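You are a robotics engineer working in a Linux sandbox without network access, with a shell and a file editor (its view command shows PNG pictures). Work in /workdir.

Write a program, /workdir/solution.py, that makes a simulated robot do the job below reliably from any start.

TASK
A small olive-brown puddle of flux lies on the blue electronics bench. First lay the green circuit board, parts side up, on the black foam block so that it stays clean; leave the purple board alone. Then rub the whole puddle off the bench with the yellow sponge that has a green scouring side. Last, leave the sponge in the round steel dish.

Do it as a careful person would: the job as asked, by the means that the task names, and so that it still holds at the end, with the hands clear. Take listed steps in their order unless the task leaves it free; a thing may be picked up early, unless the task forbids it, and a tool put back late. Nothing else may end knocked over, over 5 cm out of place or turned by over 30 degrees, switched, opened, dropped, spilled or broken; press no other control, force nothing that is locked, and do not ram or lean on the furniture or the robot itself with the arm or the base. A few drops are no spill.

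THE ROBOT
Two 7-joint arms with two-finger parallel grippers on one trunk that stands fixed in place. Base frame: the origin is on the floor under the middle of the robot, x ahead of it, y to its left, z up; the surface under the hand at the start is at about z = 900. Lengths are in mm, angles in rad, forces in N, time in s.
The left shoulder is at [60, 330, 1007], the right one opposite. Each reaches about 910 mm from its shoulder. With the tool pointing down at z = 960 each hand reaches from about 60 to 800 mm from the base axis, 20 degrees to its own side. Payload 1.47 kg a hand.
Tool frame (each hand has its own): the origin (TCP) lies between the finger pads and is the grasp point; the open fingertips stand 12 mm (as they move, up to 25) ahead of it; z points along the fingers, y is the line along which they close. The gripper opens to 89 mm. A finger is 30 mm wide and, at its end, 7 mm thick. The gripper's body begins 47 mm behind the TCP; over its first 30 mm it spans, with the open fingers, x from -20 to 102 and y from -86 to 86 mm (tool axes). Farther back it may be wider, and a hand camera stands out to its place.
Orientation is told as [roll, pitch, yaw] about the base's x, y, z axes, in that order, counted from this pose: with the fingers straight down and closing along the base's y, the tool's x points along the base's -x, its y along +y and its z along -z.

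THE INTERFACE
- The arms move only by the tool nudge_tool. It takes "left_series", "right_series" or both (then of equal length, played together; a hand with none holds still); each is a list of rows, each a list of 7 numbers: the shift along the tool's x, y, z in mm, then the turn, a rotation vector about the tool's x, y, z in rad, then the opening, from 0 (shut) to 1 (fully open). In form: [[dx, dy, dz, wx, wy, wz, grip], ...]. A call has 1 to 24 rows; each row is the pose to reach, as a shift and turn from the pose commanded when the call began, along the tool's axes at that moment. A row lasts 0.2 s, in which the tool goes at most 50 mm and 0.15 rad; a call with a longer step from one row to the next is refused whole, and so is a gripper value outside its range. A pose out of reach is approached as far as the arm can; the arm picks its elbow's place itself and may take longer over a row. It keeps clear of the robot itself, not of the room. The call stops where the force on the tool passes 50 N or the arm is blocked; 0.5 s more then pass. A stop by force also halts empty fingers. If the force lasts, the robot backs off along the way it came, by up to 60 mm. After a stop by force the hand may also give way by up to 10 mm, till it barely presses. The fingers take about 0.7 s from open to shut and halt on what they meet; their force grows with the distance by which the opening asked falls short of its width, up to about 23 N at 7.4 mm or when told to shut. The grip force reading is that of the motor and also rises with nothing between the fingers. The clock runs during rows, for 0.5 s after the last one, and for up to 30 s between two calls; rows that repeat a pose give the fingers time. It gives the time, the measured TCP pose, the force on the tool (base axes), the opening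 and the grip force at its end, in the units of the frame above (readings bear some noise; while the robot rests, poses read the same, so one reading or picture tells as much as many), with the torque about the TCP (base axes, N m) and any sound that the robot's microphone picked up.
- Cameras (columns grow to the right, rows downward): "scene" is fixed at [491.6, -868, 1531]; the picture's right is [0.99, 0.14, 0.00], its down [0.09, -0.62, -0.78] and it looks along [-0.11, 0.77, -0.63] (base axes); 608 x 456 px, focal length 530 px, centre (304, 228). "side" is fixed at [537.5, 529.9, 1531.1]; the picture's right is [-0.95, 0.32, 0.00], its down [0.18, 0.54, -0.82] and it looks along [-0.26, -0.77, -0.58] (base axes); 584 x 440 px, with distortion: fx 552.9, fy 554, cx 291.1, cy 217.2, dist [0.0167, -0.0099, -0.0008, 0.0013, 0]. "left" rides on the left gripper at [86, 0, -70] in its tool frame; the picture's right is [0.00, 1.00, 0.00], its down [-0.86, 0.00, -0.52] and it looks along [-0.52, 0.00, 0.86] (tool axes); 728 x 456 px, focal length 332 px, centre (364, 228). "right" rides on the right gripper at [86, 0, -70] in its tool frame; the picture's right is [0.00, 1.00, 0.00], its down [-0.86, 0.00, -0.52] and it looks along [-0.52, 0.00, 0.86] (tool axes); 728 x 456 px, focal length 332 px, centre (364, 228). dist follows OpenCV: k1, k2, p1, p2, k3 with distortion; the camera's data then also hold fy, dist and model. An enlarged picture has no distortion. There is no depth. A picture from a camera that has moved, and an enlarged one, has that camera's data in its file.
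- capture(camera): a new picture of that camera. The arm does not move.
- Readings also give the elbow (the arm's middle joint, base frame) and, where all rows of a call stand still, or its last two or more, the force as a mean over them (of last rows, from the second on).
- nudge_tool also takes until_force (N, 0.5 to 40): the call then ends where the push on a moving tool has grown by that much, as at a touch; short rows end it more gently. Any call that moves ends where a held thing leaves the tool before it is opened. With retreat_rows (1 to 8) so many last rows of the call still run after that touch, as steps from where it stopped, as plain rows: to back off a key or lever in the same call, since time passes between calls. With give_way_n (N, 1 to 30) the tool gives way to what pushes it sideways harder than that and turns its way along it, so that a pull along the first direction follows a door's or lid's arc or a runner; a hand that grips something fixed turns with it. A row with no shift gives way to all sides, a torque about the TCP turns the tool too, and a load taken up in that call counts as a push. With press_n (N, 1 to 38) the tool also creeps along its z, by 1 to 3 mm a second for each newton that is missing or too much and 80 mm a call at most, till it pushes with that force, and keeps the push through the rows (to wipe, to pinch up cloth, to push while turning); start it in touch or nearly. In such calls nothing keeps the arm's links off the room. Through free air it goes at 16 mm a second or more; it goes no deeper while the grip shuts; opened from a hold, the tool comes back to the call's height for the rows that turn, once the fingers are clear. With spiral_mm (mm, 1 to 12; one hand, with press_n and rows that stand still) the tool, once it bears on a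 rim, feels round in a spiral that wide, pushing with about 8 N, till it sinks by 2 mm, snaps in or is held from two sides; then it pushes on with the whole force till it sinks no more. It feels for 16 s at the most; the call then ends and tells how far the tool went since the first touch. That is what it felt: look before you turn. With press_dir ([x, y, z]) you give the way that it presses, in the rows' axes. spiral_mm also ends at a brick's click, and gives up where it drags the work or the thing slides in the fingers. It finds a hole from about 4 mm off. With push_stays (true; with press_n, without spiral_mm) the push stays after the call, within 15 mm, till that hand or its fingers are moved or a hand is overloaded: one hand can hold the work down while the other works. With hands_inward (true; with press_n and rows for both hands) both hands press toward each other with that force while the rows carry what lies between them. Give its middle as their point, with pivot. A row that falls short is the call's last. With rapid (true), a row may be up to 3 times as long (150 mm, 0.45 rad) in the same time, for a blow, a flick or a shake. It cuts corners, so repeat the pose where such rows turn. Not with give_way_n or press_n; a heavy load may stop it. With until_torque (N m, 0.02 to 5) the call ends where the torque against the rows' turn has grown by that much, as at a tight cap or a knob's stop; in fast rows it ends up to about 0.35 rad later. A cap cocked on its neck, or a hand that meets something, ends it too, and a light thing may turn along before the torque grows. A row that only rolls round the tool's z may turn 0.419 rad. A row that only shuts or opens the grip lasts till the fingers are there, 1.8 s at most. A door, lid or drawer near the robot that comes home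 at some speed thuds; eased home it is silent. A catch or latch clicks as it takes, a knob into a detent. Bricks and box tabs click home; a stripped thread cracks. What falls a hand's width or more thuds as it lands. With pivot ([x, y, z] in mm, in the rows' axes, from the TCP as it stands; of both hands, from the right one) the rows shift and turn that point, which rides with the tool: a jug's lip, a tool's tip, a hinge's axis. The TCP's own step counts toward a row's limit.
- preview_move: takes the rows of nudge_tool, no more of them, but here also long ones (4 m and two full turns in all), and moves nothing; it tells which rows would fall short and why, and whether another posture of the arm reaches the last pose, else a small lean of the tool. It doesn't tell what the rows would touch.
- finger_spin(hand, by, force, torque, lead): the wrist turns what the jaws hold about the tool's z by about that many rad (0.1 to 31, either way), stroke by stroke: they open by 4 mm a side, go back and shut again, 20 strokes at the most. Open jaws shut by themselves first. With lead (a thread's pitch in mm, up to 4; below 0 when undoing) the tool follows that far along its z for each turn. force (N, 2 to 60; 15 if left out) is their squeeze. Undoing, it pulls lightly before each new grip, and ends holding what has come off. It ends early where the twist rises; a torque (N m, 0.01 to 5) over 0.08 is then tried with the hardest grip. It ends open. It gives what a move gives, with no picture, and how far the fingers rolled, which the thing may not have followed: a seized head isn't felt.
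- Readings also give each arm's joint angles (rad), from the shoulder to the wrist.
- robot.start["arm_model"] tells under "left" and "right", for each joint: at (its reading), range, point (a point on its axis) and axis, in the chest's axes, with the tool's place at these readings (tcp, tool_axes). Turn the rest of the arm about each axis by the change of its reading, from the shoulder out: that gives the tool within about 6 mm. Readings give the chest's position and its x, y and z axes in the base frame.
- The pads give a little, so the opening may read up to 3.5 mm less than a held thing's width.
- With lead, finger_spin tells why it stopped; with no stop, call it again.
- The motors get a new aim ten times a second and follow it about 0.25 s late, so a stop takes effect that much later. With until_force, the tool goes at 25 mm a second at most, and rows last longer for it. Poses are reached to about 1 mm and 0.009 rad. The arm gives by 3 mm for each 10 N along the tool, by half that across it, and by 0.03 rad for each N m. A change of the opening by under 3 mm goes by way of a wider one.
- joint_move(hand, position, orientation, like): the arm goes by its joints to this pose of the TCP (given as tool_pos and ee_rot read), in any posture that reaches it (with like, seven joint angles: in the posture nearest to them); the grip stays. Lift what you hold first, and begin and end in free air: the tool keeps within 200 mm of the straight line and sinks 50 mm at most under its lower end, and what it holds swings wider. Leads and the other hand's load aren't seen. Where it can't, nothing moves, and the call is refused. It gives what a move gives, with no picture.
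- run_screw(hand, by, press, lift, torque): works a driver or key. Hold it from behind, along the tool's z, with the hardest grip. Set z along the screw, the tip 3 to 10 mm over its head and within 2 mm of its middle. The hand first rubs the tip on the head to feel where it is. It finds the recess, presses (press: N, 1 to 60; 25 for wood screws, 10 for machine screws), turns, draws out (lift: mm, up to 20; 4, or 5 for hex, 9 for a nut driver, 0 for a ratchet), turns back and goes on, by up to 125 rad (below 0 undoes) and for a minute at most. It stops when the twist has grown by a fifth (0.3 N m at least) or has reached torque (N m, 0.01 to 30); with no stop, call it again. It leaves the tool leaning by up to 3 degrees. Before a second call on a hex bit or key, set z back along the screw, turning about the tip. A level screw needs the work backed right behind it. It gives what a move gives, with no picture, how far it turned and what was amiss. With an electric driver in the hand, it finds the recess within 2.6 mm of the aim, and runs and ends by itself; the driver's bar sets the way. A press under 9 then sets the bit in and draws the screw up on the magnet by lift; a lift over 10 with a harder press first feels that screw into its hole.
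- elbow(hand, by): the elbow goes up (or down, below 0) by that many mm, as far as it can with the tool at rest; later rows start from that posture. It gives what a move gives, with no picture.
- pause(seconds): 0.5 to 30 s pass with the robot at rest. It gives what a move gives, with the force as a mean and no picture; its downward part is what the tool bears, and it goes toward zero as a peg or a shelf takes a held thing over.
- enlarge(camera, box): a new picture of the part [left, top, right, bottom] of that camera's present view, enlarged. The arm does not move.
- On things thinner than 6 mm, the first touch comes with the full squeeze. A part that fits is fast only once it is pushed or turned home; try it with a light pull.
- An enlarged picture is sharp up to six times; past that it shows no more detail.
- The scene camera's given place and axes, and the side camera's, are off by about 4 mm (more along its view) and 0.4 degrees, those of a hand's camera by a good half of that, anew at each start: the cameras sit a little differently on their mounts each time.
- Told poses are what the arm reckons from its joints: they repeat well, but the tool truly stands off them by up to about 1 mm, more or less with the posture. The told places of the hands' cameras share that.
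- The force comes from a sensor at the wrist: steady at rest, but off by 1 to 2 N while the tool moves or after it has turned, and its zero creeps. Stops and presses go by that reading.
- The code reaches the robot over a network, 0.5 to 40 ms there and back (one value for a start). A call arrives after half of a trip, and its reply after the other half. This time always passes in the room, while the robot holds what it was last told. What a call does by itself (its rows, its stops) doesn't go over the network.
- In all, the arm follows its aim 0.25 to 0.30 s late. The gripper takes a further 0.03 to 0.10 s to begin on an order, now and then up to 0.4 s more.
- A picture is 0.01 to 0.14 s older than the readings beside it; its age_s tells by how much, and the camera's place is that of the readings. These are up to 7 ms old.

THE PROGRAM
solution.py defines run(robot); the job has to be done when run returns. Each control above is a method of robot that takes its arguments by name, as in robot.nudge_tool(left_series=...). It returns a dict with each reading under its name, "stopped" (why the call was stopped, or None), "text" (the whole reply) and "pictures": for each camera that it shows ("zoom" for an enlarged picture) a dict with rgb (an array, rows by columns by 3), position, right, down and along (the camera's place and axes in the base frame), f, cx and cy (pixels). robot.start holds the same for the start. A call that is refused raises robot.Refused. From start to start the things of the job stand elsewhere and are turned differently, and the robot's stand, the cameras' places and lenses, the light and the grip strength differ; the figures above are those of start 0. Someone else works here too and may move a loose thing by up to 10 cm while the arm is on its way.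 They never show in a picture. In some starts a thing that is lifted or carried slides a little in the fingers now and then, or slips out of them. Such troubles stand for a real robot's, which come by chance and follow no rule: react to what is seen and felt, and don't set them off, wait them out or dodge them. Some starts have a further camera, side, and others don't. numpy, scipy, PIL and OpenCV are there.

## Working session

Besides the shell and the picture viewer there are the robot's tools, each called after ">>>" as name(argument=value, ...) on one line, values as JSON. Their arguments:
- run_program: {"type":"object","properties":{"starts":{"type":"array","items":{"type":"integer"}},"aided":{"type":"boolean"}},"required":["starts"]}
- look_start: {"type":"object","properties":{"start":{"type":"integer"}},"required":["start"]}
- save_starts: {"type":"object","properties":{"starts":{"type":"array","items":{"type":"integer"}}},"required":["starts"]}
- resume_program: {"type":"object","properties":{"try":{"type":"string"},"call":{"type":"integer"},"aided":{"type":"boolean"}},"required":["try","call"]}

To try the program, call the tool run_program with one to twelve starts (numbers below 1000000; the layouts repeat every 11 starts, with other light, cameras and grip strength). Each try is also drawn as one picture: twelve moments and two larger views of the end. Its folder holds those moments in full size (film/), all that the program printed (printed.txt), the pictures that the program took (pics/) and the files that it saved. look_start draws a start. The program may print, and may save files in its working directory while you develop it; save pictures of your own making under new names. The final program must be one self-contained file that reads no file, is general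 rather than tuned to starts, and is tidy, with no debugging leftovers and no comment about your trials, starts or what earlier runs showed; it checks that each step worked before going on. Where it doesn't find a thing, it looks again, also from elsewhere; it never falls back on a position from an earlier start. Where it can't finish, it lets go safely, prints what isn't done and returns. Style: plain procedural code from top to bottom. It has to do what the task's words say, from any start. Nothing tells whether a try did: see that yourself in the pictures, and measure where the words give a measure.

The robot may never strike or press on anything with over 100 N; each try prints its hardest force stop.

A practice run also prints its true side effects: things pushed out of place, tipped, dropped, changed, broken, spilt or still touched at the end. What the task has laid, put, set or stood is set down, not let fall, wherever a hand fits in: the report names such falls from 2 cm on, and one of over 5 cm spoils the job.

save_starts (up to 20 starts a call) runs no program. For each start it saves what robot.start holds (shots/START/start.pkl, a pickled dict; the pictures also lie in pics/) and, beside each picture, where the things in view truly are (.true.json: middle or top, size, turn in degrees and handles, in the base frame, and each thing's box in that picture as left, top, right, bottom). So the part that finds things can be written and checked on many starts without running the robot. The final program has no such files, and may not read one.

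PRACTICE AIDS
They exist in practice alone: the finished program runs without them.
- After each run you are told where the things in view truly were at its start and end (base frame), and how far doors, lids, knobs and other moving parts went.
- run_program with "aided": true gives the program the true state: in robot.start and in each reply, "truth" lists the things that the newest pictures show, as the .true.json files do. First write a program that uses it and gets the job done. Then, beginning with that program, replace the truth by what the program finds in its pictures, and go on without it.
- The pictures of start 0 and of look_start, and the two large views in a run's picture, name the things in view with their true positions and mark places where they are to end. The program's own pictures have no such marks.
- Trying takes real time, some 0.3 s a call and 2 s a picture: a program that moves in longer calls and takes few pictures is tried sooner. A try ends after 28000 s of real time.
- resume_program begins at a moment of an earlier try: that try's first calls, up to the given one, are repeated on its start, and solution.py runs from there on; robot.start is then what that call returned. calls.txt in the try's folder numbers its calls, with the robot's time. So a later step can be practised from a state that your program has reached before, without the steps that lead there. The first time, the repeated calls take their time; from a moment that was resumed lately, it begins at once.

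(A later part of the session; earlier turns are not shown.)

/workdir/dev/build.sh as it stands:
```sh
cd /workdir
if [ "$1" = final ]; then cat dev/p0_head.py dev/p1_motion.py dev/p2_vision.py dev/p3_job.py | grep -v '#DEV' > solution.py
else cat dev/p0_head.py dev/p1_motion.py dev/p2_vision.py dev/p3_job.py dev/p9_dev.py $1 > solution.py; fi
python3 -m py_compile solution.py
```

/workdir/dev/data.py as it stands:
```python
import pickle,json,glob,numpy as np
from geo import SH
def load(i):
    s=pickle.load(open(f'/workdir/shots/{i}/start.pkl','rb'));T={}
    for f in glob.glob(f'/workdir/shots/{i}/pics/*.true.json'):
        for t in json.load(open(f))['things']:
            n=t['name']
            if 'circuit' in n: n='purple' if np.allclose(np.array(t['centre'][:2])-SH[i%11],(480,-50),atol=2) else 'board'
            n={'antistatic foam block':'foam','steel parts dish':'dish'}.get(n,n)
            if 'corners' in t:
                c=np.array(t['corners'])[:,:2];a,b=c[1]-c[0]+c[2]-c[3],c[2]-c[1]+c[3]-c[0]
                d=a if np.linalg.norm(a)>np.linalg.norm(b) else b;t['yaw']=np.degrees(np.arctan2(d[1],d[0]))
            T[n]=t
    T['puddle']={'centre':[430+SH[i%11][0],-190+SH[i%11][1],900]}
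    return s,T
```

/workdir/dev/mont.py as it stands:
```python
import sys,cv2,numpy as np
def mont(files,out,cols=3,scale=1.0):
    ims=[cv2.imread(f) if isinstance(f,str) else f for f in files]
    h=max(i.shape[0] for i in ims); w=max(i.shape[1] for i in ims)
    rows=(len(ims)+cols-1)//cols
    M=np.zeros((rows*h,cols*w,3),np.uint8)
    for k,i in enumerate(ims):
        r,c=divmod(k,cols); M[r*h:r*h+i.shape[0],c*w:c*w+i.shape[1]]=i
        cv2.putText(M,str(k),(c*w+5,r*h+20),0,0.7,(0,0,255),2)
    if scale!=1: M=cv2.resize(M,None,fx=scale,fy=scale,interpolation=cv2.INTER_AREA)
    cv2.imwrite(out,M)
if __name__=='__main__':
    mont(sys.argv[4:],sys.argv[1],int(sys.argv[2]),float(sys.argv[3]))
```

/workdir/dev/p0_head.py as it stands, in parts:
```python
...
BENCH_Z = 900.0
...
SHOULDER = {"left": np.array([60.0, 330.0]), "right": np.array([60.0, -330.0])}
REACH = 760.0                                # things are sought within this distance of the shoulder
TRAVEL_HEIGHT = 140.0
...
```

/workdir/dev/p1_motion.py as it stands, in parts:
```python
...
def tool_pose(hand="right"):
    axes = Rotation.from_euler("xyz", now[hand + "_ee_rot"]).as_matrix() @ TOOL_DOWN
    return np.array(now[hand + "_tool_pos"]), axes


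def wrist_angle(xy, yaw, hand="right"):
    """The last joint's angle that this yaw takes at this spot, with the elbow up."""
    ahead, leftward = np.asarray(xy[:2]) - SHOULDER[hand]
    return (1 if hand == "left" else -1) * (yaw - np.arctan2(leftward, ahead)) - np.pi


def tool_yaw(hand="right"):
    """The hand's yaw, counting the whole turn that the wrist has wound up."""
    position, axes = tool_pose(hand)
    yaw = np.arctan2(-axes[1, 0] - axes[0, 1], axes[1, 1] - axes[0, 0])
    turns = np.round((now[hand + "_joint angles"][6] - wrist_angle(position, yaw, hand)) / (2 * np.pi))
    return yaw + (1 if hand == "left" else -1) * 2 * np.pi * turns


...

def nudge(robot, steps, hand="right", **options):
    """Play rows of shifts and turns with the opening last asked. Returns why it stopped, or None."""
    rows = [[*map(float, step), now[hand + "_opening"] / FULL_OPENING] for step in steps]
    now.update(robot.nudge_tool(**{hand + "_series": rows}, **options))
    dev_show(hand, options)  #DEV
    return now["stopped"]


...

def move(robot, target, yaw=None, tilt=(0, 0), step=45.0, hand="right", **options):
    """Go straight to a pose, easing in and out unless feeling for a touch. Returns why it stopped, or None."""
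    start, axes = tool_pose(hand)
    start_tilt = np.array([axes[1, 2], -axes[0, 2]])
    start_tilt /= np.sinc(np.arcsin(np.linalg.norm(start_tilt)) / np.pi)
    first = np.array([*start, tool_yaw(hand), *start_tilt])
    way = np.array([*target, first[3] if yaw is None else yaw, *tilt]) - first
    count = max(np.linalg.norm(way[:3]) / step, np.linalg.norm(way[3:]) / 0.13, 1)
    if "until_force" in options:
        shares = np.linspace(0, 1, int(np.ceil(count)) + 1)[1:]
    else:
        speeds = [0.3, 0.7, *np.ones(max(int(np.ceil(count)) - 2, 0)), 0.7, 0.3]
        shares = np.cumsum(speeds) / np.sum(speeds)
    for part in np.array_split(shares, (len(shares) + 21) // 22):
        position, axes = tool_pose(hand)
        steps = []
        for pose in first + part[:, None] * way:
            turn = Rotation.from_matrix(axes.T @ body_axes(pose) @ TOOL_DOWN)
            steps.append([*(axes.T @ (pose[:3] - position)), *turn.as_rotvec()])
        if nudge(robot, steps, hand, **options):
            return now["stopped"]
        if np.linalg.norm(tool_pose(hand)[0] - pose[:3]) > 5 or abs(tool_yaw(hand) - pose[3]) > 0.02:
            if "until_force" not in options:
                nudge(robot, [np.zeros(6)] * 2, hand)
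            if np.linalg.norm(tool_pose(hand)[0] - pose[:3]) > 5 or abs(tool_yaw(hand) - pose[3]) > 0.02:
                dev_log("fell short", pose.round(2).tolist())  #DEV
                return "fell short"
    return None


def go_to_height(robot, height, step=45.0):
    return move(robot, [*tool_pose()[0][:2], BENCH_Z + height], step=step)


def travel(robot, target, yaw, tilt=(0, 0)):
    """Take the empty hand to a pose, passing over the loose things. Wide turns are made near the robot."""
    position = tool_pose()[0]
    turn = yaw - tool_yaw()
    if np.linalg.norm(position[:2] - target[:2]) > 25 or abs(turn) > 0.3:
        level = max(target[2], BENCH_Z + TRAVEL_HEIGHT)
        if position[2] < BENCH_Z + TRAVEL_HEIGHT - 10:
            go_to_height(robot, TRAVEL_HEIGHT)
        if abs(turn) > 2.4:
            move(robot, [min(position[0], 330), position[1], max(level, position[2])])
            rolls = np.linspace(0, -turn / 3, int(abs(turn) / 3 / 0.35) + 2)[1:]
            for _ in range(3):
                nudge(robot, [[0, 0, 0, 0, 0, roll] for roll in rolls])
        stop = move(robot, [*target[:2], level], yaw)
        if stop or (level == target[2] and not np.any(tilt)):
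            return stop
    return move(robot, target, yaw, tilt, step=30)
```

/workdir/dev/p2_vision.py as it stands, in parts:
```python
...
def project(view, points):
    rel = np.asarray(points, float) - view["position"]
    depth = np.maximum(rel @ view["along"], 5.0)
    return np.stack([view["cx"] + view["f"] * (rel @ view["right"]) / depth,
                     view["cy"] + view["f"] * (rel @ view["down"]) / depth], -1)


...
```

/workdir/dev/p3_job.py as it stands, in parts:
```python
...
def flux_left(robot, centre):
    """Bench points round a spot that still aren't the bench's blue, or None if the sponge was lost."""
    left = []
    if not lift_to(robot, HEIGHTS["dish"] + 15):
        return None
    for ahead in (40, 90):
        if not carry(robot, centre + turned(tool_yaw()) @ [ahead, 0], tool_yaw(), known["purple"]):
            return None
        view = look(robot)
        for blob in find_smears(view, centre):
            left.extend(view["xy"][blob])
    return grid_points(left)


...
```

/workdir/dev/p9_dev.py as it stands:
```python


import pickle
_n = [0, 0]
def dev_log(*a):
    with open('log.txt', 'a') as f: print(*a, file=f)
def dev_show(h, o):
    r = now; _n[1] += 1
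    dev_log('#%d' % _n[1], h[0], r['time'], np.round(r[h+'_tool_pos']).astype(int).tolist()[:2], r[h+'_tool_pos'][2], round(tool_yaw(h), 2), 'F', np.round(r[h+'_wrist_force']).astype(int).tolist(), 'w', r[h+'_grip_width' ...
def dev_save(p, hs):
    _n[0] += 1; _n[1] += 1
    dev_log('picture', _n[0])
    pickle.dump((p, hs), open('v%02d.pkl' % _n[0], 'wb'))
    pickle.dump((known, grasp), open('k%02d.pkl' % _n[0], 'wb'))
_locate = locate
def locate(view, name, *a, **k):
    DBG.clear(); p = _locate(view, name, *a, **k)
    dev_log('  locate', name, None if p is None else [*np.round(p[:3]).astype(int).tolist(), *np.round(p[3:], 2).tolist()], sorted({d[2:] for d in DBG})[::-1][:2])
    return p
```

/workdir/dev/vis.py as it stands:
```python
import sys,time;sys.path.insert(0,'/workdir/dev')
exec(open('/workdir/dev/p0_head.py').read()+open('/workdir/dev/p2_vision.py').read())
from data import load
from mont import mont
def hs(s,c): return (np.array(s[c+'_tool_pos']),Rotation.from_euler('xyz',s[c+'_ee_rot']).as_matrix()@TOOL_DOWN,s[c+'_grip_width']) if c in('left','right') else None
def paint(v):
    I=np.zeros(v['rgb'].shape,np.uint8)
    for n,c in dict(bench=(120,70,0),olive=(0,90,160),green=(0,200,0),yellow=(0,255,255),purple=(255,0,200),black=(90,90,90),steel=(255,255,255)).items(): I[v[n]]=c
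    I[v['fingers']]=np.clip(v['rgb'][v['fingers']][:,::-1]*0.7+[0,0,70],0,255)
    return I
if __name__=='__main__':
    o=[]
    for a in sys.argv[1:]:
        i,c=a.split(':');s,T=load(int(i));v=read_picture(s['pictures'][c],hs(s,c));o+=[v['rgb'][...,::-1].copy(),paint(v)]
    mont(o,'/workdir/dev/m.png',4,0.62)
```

View /workdir/runs/008_start2/film.png

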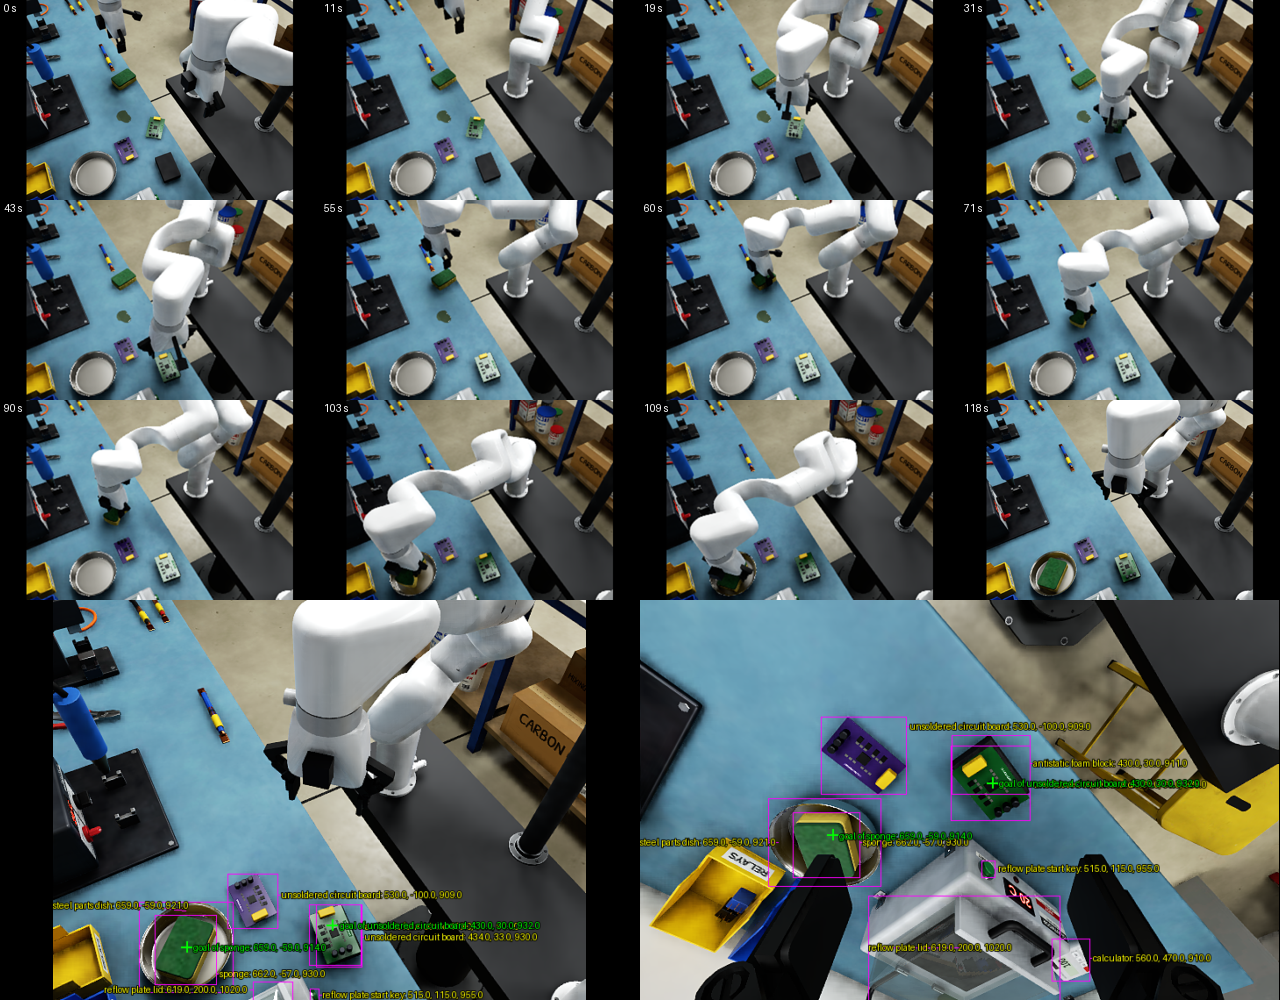

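```bash
cd /workdir && export OMP_NUM_THREADS=1 && grep -hE 'warmth|fell|showing|room' runs/008_start[345]/log.txt; ls runs/008_start2/film; cat > dev/res.py <<'E'
# plan views of the puddle's place: before, and contrast-enhanced after the wipe
import pickle,re,glob
from vis import *
o=[]
for d in sys.argv[1:]:
    L=open(f'/workdir/runs/{d}/log.txt').read().split('\n')
    ns=[int(L[i-1].split()[1]) for i,l in enumerate(L) if l.startswith('warmth') and L[i-1].startswith('picture')][-2:]
    K=pickle.load(open(f'/workdir/runs/{d}/k{ns[0]:02d}.pkl','rb'))[0];c=K['puddle'].mean(0)
    for n in [1]+ns:
        p,h=pickle.load(open(f'/workdir/runs/{d}/v{n:02d}.pkl','rb'))
        a,b=np.meshgrid(np.arange(-100,100,.8),np.arange(-100,100,.8),indexing='ij')
        uv=project(p,np.stack([c[0]+a,c[1]+b,0*a+900],-1)).astype(np.float32)
        I=cv2.remap(cv2.GaussianBlur(p['rgb'][...,::-1],(0,0),1),uv[...,0],uv[...,1],cv2.INTER_LINEAR).astype(float)
        if n>1:
            w=np.log((I[...,2]+8)/(I[...,0]+8));w-=np.median(w[90:160,90:160]);I=np.repeat(np.clip(128+w*700,0,255)[...,None],3,2)
        I=I.astype(np.uint8);cv2.putText(I,d[4:],(30,18),0,0.5,(0,255,255),1);o.append(I)
mont(o,'/workdir/dev/m.png',6,1)
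E
cd dev; python3 res.py 008_start2 008_start3 008_start4 008_start5
python3 - <<'E'
from data import load
import numpy as np
for i in range(40):
    s,T=load(i)
    print(i,i%11,*[ (n,np.array(T[n]['centre'][:2]).astype(int).tolist(),int(np.hypot(T[n]['centre'][0]-60,T[n]['centre'][1]+330))) for n in ('dish','sponge','board') if n in T]) if i<11 or i%11 in (2,) else 0
E
```

```text
room [0.0, 0.0, 0.0, 0.0, 0.0]
foam showing 0
room [0.0, 0.0, 0.0, 0.0, 0.0]
warmth [0.047 0.064 0.069 0.073] 7648
warmth [0.028 0.065 0.07  0.071] 6728
room [0.0, 0.0, 0.0, 0.0, 0.0]
foam showing 0
room [0.0, 0.0, 0.0, 0.0, 0.0]
warmth [0.037 0.064 0.07  0.072] 7617
warmth [0.027 0.044 0.05  0.051] 6448
room [0.0, 0.0, 0.0, 2.0, 0.0]
foam showing 0
room [193.0, 199.0, 192.0, 204.0, 186.0]
warmth [0.029 0.046 0.053 0.056] 7412
warmth [0.023 0.054 0.058 0.06 ] 6570
00_0s.png
01_11s.png
02_19s.png
03_31s.png
04_43s.png
05_55s.png
06_60s.png
07_71s.png
08_90s.png
09_103s.png
10_109s.png
11_118s.png
0 0 ('dish', [599, -29], 617) ('sponge', [484, -448], 440) ('board', [342, -114], 355)
1 1 ('dish', [571, -14], 600) ('sponge', [445, -486], 415) ('board', [312, -107], 336)
2 2 ('dish', [659, -59], 657) ('sponge', [405, -413], 354) ('board', [393, -133], 386)
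3 3 ('dish', [614, -160], 579) ('sponge', [462, -392], 406) ('board', [335, -119], 346)
4 4 ('dish', [573, -123], 553) ('sponge', [442, -567], 449) ('board', [322, -83], 360)
5 5 ('dish', [573, -73], 573) ('sponge', [281, -422], 239) ('board', [294, -73], 347)
6 6 ('dish', [624, -217], 575) ('sponge', [364, -443], 324) ('board', [339, -263], 286)
7 7 ('dish', [620, -100], 605) ('sponge', [502, -415], 450) ('board', [350, -112], 362)
8 8 ('dish', [576, -248], 522) ('sponge', [415, -563], 424) ('board', [307, -127], 319)
9 9 ('dish', [597, -108], 581) ('sponge', [289, -402], 240) ('board', [345, -151], 336)
10 10 ('dish', [576, -179], 537) ('sponge', [444, -524], 430) ('board', [295, -64], 354)
13 2 ('dish', [659, -59], 657) ('sponge', [405, -413], 354) ('board', [393, -133], 386)
24 2 ('dish', [659, -59], 657) ('sponge', [405, -413], 354) ('board', [393, -133], 386)
35 2 ('dish', [659, -59], 657) ('sponge', [405, -413], 354) ('board', [393, -133], 386)
```

View /workdir/dev/m.png

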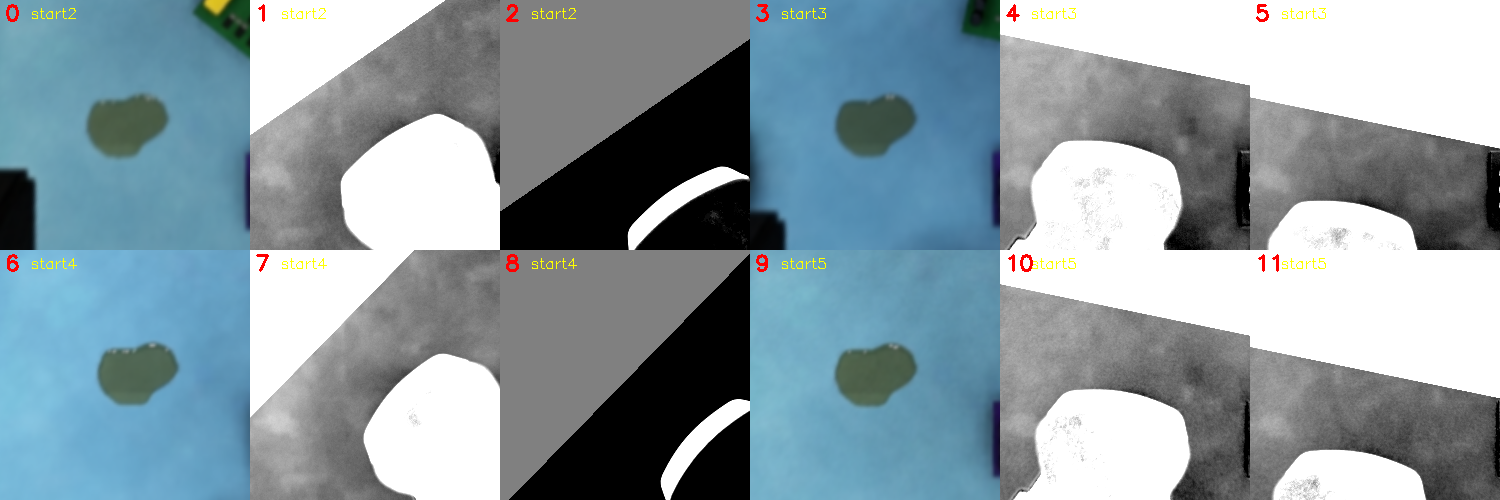

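```bash
cd /workdir && python3 - <<'E'
p='dev/p1_motion.py';s=open(p).read()
s=s.replace('''def nudge(robot,''','''def lean_to_reach(target, hand):
    """The outward tilt of the tool that keeps the wrist within the arm's reach; mostly none."""
    outward = np.asarray(target[:2]) - SHOULDER[hand]
    wrist_height = target[2] + WRIST_TO_TCP - SHOULDER_Z
    excess = np.linalg.norm(outward) - np.sqrt(WRIST_REACH ** 2 - wrist_height ** 2)
    return np.clip(excess / WRIST_TO_TCP, 0, 0.45) * np.array([outward[1], -outward[0]]) / np.linalg.norm(outward)


def nudge(robot,''')
s=s.replace('def move(robot, target, yaw=None, tilt=(0, 0),','def move(robot, target, yaw=None, tilt=None,')
s=s.replace('''    way = np.array([*target, first[3]''','''    tilt = lean_to_reach(target, hand) if tilt is None else tilt
    way = np.array([*target, first[3]''')
s=s[:s.index('def travel(')]+'''def travel(robot, target, yaw):
    """Take the empty hand to a pose, passing over the loose things. Wide turns are made near the robot."""
    position = tool_pose()[0]
    roll = wrist_angle(target, yaw) - wrist_angle(position, tool_yaw())
    if np.linalg.norm(position[:2] - target[:2]) > 25 or abs(roll) > 0.3:
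        level = max(target[2], BENCH_Z + TRAVEL_HEIGHT)
        if position[2] < BENCH_Z + TRAVEL_HEIGHT - 10:
            go_to_height(robot, TRAVEL_HEIGHT)
        if abs(roll) > 2.0 and abs(yaw - tool_yaw()) > 2.4:
            move(robot, [min(position[0], 330), position[1], max(level, position[2])])
            roll = wrist_angle(target, yaw) - wrist_angle(tool_pose()[0], tool_yaw())
            rolls = np.linspace(0, roll / 3, int(abs(roll) / 3 / 0.35) + 2)[1:]
            for _ in range(3):
                nudge(robot, [[0, 0, 0, 0, 0, angle] for angle in rolls])
        stop = move(robot, [*target[:2], level], yaw)
        if stop or level == target[2]:
            return stop
    return move(robot, target, yaw, step=30)
'''
open(p,'w').write(s)
p='dev/p0_head.py';s=open(p).read()
s=s.replace('REACH = 760.0 ','SHOULDER_Z = 1007.0\nWRIST_REACH = 715.0\nWRIST_TO_TCP = 267.0\nREACH = 770.0 ')
open(p,'w').write(s)
p='dev/p3_job.py';s=open(p).read()
s=s.replace('for ahead in (40, 90):','for ahead in (35, 65, 95):')
open(p,'w').write(s)
E
python3 - <<'E'
import numpy as np,cv2
# tool z when tilted by lean for outward = +x : should have +x component
print(cv2.Rodrigues(np.array([0,-0.2,0.]))[0]@[0,0,-1])
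E
bash dev/build.sh
```

```text
[ 0.19866933  0.         -0.98006658]
```

>>> run_program(starts=[6,7,8,9,10,13])

```text
start 6: the program ran to its end; ended at 110 s after 62 calls; force stops 0; side effects: none; picture: runs/009_start6/film.png
truly, at the start (base frame, mm): unsoldered circuit board middle [339.0, -263.0, 909.0], turned -89.0 degrees; antistatic foam block middle [380.0, -20.0, 911.0]; sponge middle [364.0, -443.0, 916.0]; parts dish top [624.0, -217.0, 914.0], turned -113.0 degrees; reflow plate start key middle [465.0, 65.0, 955.0], slid to -0.0 (shut 0.0, open 4.0); unsoldered circuit board middle [480.0, -150.0, 909.0], turned 90.0 degrees; reflow plate lid middle [569.0, 150.0, 1020.0], turned to -0.0 degrees (shut 0.0, open 95.0); blue battery link shrink sleeve middle [372.0, -610.0, 909.0], slid to -0.0 (shut 0.0, open 40.0); steel parts dish middle [624.0, -217.0, 921.0], turned -113.0 degrees; crimped battery link middle [370.0, -650.0, 908.0], turned 87.0 degrees
truly, at the end (base frame, mm): unsoldered circuit board middle [380.0, -20.0, 931.0], turned -98.0 degrees; antistatic foam block middle [380.0, -20.0, 911.0]; sponge middle [625.0, -215.0, 930.0]; parts dish top [624.0, -217.0, 914.0], turned -113.0 degrees; unsoldered circuit board middle [480.0, -150.0, 909.0], turned 90.0 degrees; steel parts dish middle [624.0, -217.0, 921.0], turned -113.0 degrees; reflow plate start key middle [465.0, 65.0, 955.0], slid to -0.0 (shut 0.0, open 4.0); calculator middle [510.0, 420.0, 910.0], turned -100.0 degrees; hot air stand power switch middle [693.0, -380.0, 970.0], turned to 0.0 degrees (shut 0.0, open 90.0); hot air stand heat dial middle [693.0, -460.0, 975.0], turned to 0.0 degrees (shut 0.0, open 180.0); reflow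 plate lid middle [569.0, 150.0, 1020.0], turned to -0.0 degrees (shut 0.0, open 95.0)
truly, parts that move: reflow plate start key slides from 0 (shut) to 4 (open) mm: -0 at the start, -0 to -0 on the way, -0 at the end; reflow plate lid turns from 0 (shut) to 95 (open) degrees: -0 at the start, -0 to -0 on the way, -0 at the end; blue battery link shrink sleeve slides from 0 (shut) to 40 (open) mm: -0 at the start, -0 to -0 on the way, -0 at the end; hot air stand power switch turns from 0 (shut) to 90 (open) degrees: 0 at the start, 0 to 0 on the way, 0 at the end; hot air stand heat dial turns from 0 (shut) to 180 (open) degrees: 0 at the start, 0 to 0 on the way, 0 at the end
Done: lay the green board on the foam
Done: rub off the puddle
Done: leave the sponge in the dish

start 7: the program ran to its end; ended at 106 s after 61 calls; force stops 0; side effects: none; picture: runs/009_start7/film.png
truly, at the start (base frame, mm): unsoldered circuit board middle [350.0, -112.0, 909.0], turned -152.0 degrees; antistatic foam block middle [380.0, 30.0, 911.0]; sponge middle [502.0, -415.0, 916.0]; parts dish top [620.0, -100.0, 914.0], turned 90.0 degrees; reflow plate start key middle [465.0, 115.0, 955.0], slid to -0.0 (shut 0.0, open 4.0); unsoldered circuit board middle [480.0, -100.0, 909.0], turned 90.0 degrees; reflow plate lid middle [569.0, 200.0, 1020.0], turned to -0.0 degrees (shut 0.0, open 95.0); steel parts dish middle [620.0, -100.0, 921.0], turned 90.0 degrees; blue battery link shrink sleeve middle [372.0, -560.0, 909.0], slid to -0.0 (shut 0.0, open 40.0); strip fuse middle [795.0, 32.0, 908.0], turned 179.0 degrees
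truly, at the end (base frame, mm): unsoldered circuit board middle [380.0, 30.0, 931.0], turned 83.0 degrees; antistatic foam block middle [380.0, 30.0, 911.0]; sponge middle [621.0, -97.0, 930.0]; parts dish top [620.0, -100.0, 914.0], turned 90.0 degrees; unsoldered circuit board middle [480.0, -100.0, 909.0], turned 90.0 degrees; reflow plate start key middle [465.0, 115.0, 955.0], slid to -0.0 (shut 0.0, open 4.0); steel parts dish middle [620.0, -100.0, 921.0], turned 90.0 degrees; reflow plate lid middle [569.0, 200.0, 1020.0], turned to -0.0 degrees (shut 0.0, open 95.0); calculator middle [510.0, 470.0, 910.0], turned -100.0 degrees; hot air stand power switch middle [693.0, -330.0, 970.0], turned to 0.0 degrees (shut 0.0, open 90.0)
truly, parts that move: reflow plate start key slides from 0 (shut) to 4 (open) mm: -0 at the start, -0 to -0 on the way, -0 at the end; reflow plate lid turns from 0 (shut) to 95 (open) degrees: -0 at the start, -0 to -0 on the way, -0 at the end; blue battery link shrink sleeve slides from 0 (shut) to 40 (open) mm: -0 at the start, -0 to -0 on the way, -0 at the end; hot air stand power switch turns from 0 (shut) to 90 (open) degrees: 0 at the start, 0 to 0 on the way, 0 at the end; hot air stand heat dial turns from 0 (shut) to 180 (open) degrees: 0 at the start, 0 to 0 on the way, 0 at the end
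Done: lay the green board on the foam
Done: rub off the puddle
Done: leave the sponge in the dish

start 8: the program ran to its end; ended at 306 s after 159 calls; force stops 0; side effects: none; picture: runs/009_start8/film.png
truly, at the start (base frame, mm): unsoldered circuit board middle [307.0, -127.0, 909.0], turned 53.0 degrees; antistatic foam block middle [330.0, -20.0, 911.0]; sponge middle [415.0, -563.0, 916.0]; parts dish top [576.0, -248.0, 914.0], turned 162.0 degrees; reflow plate start key middle [415.0, 65.0, 955.0], slid to -0.0 (shut 0.0, open 4.0); unsoldered circuit board middle [430.0, -150.0, 909.0], turned 90.0 degrees; reflow plate lid middle [519.0, 150.0, 1020.0], turned to -0.0 degrees (shut 0.0, open 95.0); blue battery link shrink sleeve middle [322.0, -610.0, 909.0], slid to -0.0 (shut 0.0, open 40.0); steel parts dish middle [576.0, -248.0, 921.0], turned 162.0 degrees; crimped battery link middle [320.0, -650.0, 908.0], turned 87.0 degrees; strip fuse middle [745.0, -18.0, 908.0], turned 179.0 degrees; hot air stand heat dial middle [643.0, -460.0, 975.0], turned to 0.0 degrees (shut 0.0, open 180.0); hot air stand power switch middle [643.0, -380.0, 970.0], turned to 0.0 degrees (shut 0.0, open 90.0); bin of fuses middle [770.0, -50.0, 937.0], turned -90.0 degrees; bin of relays middle [770.0, -170.0, 937.0], turned -90.0 degrees
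truly, at the end (base frame, mm): unsoldered circuit board middle [333.0, -18.0, 930.0], turned 83.0 degrees; antistatic foam block middle [330.0, -20.0, 911.0]; sponge middle [581.0, -256.0, 930.0]; parts dish top [576.0, -248.0, 914.0], turned 162.0 degrees; unsoldered circuit board middle [430.0, -150.0, 909.0], turned 90.0 degrees; steel parts dish middle [576.0, -248.0, 921.0], turned 162.0 degrees; hot air stand power switch middle [643.0, -380.0, 970.0], turned to 0.0 degrees (shut 0.0, open 90.0); calculator middle [460.0, 420.0, 910.0], turned -100.0 degrees; hot air stand heat dial middle [643.0, -460.0, 975.0], turned to 0.0 degrees (shut 0.0, open 180.0); reflow plate start key middle [415.0, 65.0, 955.0], slid to -0.0 (shut 0.0, open 4.0); reflow plate lid middle [519.0, 150.0, 1020.0], turned to -0.0 degrees (shut 0.0, open 95.0)
truly, parts that move: reflow plate start key slides from 0 (shut) to 4 (open) mm: -0 at the start, -0 to -0 on the way, -0 at the end; reflow plate lid turns from 0 (shut) to 95 (open) degrees: -0 at the start, -0 to -0 on the way, -0 at the end; blue battery link shrink sleeve slides from 0 (shut) to 40 (open) mm: -0 at the start, -0 to -0 on the way, -0 at the end; hot air stand heat dial turns from 0 (shut) to 180 (open) degrees: 0 at the start, 0 to 0 on the way, 0 at the end; hot air stand power switch turns from 0 (shut) to 90 (open) degrees: 0 at the start, 0 to 0 on the way, 0 at the end; lug crimper ram slides from 0 (shut) to 57 (open) mm: -0 at the start, -0 to -0 on the way, -0 at the end; drivers drawer slides from 0 (shut) to 396 (open) mm: 0 at the start, 0 to 0 on the way, 0 at the end
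Done: lay the green board on the foam
The sponge isn't well in the hand; taking it again.
The sponge isn't well in the hand; taking it again.
The sponge isn't well in the hand; taking it again.
The sponge isn't well in the hand; taking it again.
The sponge isn't well in the hand; taking it again.
Done: rub off the puddle
Done: leave the sponge in the dish

start 9: the program ran to its end; ended at 115 s after 67 calls; force stops 0; side effects: none; picture: runs/009_start9/film.png
truly, at the start (base frame, mm): unsoldered circuit board middle [345.0, -151.0, 909.0], turned -107.0 degrees; antistatic foam block middle [330.0, -20.0, 911.0]; sponge middle [289.0, -402.0, 916.0]; parts dish top [597.0, -108.0, 914.0], turned 87.0 degrees; reflow plate start key middle [415.0, 65.0, 955.0], slid to -0.0 (shut 0.0, open 4.0); unsoldered circuit board middle [430.0, -150.0, 909.0], turned 90.0 degrees; reflow plate lid middle [519.0, 150.0, 1020.0], turned to -0.0 degrees (shut 0.0, open 95.0); blue battery link shrink sleeve middle [322.0, -610.0, 909.0], slid to -0.0 (shut 0.0, open 40.0); steel parts dish middle [597.0, -108.0, 921.0], turned 87.0 degrees; crimped battery link middle [320.0, -650.0, 908.0], turned 87.0 degrees; hot air stand heat dial middle [643.0, -460.0, 975.0], turned to 0.0 degrees (shut 0.0, open 180.0); hot air stand power switch middle [643.0, -380.0, 970.0], turned to 0.0 degrees (shut 0.0, open 90.0); strip fuse middle [745.0, -18.0, 908.0], turned 179.0 degrees; pliers middle [602.0, -773.0, 908.0], turned 160.0 degrees; bin of fuses middle [770.0, -50.0, 937.0], turned -90.0 degrees; bin of relays middle [770.0, -170.0, 937.0], turned -90.0 degrees
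truly, at the end (base frame, mm): unsoldered circuit board middle [331.0, -20.0, 931.0], turned -97.0 degrees; antistatic foam block middle [330.0, -20.0, 911.0]; sponge middle [595.0, -110.0, 930.0]; parts dish top [597.0, -108.0, 914.0], turned 87.0 degrees; unsoldered circuit board middle [430.0, -150.0, 909.0], turned 90.0 degrees; reflow plate start key middle [415.0, 65.0, 955.0], slid to -0.0 (shut 0.0, open 4.0); reflow plate lid middle [519.0, 150.0, 1020.0], turned to -0.0 degrees (shut 0.0, open 95.0); steel parts dish middle [597.0, -108.0, 921.0], turned 87.0 degrees; calculator middle [460.0, 420.0, 910.0], turned -100.0 degrees; hot air stand power switch middle [643.0, -380.0, 970.0], turned to 0.0 degrees (shut 0.0, open 90.0); strip fuse middle [745.0, -18.0, 908.0], turned 179.0 degrees
truly, parts that move: reflow plate start key slides from 0 (shut) to 4 (open) mm: -0 at the start, -0 to -0 on the way, -0 at the end; reflow plate lid turns from 0 (shut) to 95 (open) degrees: -0 at the start, -0 to -0 on the way, -0 at the end; blue battery link shrink sleeve slides from 0 (shut) to 40 (open) mm: -0 at the start, -0 to -0 on the way, -0 at the end; hot air stand heat dial turns from 0 (shut) to 180 (open) degrees: 0 at the start, 0 to 0 on the way, 0 at the end; hot air stand power switch turns from 0 (shut) to 90 (open) degrees: 0 at the start, 0 to 0 on the way, 0 at the end
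Done: lay the green board on the foam
Done: rub off the puddle
Done: leave the sponge in the dish

start 10: the program ran to its end; ended at 132 s after 77 calls; force stops 0; side effects: none; picture: runs/009_start10/film.png
truly, at the start (base frame, mm): unsoldered circuit board middle [295.0, -64.0, 909.0], turned 175.0 degrees; antistatic foam block middle [330.0, 30.0, 911.0]; sponge middle [444.0, -524.0, 916.0]; parts dish top [576.0, -179.0, 914.0], turned -26.0 degrees; reflow plate start key middle [415.0, 115.0, 955.0], slid to -0.0 (shut 0.0, open 4.0); reflow plate lid middle [519.0, 200.0, 1020.0], turned to -0.0 degrees (shut 0.0, open 95.0); unsoldered circuit board middle [430.0, -100.0, 909.0], turned 90.0 degrees; blue battery link shrink sleeve middle [322.0, -560.0, 909.0], slid to -0.0 (shut 0.0, open 40.0); crimped battery link middle [320.0, -600.0, 908.0], turned 87.0 degrees; steel parts dish middle [576.0, -179.0, 921.0], turned -26.0 degrees; hot air stand heat dial middle [643.0, -410.0, 975.0], turned to 0.0 degrees (shut 0.0, open 180.0); hot air stand power switch middle [643.0, -330.0, 970.0], turned to 0.0 degrees (shut 0.0, open 90.0); strip fuse middle [745.0, 32.0, 908.0], turned 179.0 degrees
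truly, at the end (base frame, mm): unsoldered circuit board middle [331.0, 32.0, 931.0], turned 83.0 degrees; antistatic foam block middle [330.0, 30.0, 911.0]; sponge middle [578.0, -178.0, 930.0]; parts dish top [576.0, -179.0, 914.0], turned -26.0 degrees; unsoldered circuit board middle [430.0, -100.0, 909.0], turned 90.0 degrees; steel parts dish middle [576.0, -179.0, 921.0], turned -26.0 degrees; hot air stand power switch middle [643.0, -330.0, 970.0], turned to 0.0 degrees (shut 0.0, open 90.0); calculator middle [460.0, 470.0, 910.0], turned -100.0 degrees; reflow plate start key middle [415.0, 115.0, 955.0], slid to -0.0 (shut 0.0, open 4.0); reflow plate lid middle [519.0, 200.0, 1020.0], turned to -0.0 degrees (shut 0.0, open 95.0); hot air stand heat dial middle [643.0, -410.0, 975.0], turned to 0.0 degrees (shut 0.0, open 180.0)
truly, parts that move: reflow plate start key slides from 0 (shut) to 4 (open) mm: -0 at the start, -0 to -0 on the way, -0 at the end; reflow plate lid turns from 0 (shut) to 95 (open) degrees: -0 at the start, -0 to -0 on the way, -0 at the end; blue battery link shrink sleeve slides from 0 (shut) to 40 (open) mm: -0 at the start, -0 to -0 on the way, -0 at the end; hot air stand heat dial turns from 0 (shut) to 180 (open) degrees: 0 at the start, 0 to 0 on the way, 0 at the end; hot air stand power switch turns from 0 (shut) to 90 (open) degrees: 0 at the start, 0 to 0 on the way, 0 at the end; lug crimper ram slides from 0 (shut) to 57 (open) mm: -0 at the start, -0 to -0 on the way, -0 at the end
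The board didn't get to the foam; looking for it again.
Done: lay the green board on the foam
Done: rub off the puddle
Done: leave the sponge in the dish

start 13: the program ran to its end; ended at 109 s after 63 calls; force stops 0; side effects: none; picture: runs/009_start13/film.png
truly, at the start (base frame, mm): unsoldered circuit board middle [393.0, -133.0, 909.0], turned -128.0 degrees; antistatic foam block middle [430.0, 30.0, 911.0]; sponge middle [405.0, -413.0, 916.0]; parts dish top [659.0, -59.0, 914.0], turned -80.0 degrees; reflow plate start key middle [515.0, 115.0, 955.0], slid to -0.0 (shut 0.0, open 4.0); unsoldered circuit board middle [530.0, -100.0, 909.0], turned 90.0 degrees; reflow plate lid middle [619.0, 200.0, 1020.0], turned to -0.0 degrees (shut 0.0, open 95.0); steel parts dish middle [659.0, -59.0, 921.0], turned -80.0 degrees; blue battery link shrink sleeve middle [422.0, -560.0, 909.0], slid to -0.0 (shut 0.0, open 40.0)
truly, at the end (base frame, mm): unsoldered circuit board middle [432.0, 33.0, 930.0], turned -96.0 degrees; antistatic foam block middle [430.0, 30.0, 911.0]; sponge middle [660.0, -61.0, 930.0]; parts dish top [659.0, -59.0, 914.0], turned -80.0 degrees; unsoldered circuit board middle [530.0, -100.0, 909.0], turned 90.0 degrees; reflow plate start key middle [515.0, 115.0, 955.0], slid to -0.0 (shut 0.0, open 4.0); steel parts dish middle [659.0, -59.0, 921.0], turned -80.0 degrees; reflow plate lid middle [619.0, 200.0, 1020.0], turned to -0.0 degrees (shut 0.0, open 95.0); calculator middle [560.0, 470.0, 910.0], turned -100.0 degrees
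truly, parts that move: reflow plate start key slides from 0 (shut) to 4 (open) mm: -0 at the start, -0 to -0 on the way, -0 at the end; reflow plate lid turns from 0 (shut) to 95 (open) degrees: -0 at the start, -0 to -0 on the way, -0 at the end; blue battery link shrink sleeve slides from 0 (shut) to 40 (open) mm: -0 at the start, -0 to -0 on the way, -0 at the end; hot air stand power switch turns from 0 (shut) to 90 (open) degrees: 0 at the start, 0 to 0 on the way, 0 at the end; hot air stand heat dial turns from 0 (shut) to 180 (open) degrees: 0 at the start, 0 to 0 on the way, 0 at the end
Done: lay the green board on the foam
Done: rub off the puddle
Done: leave the sponge in the dish
```

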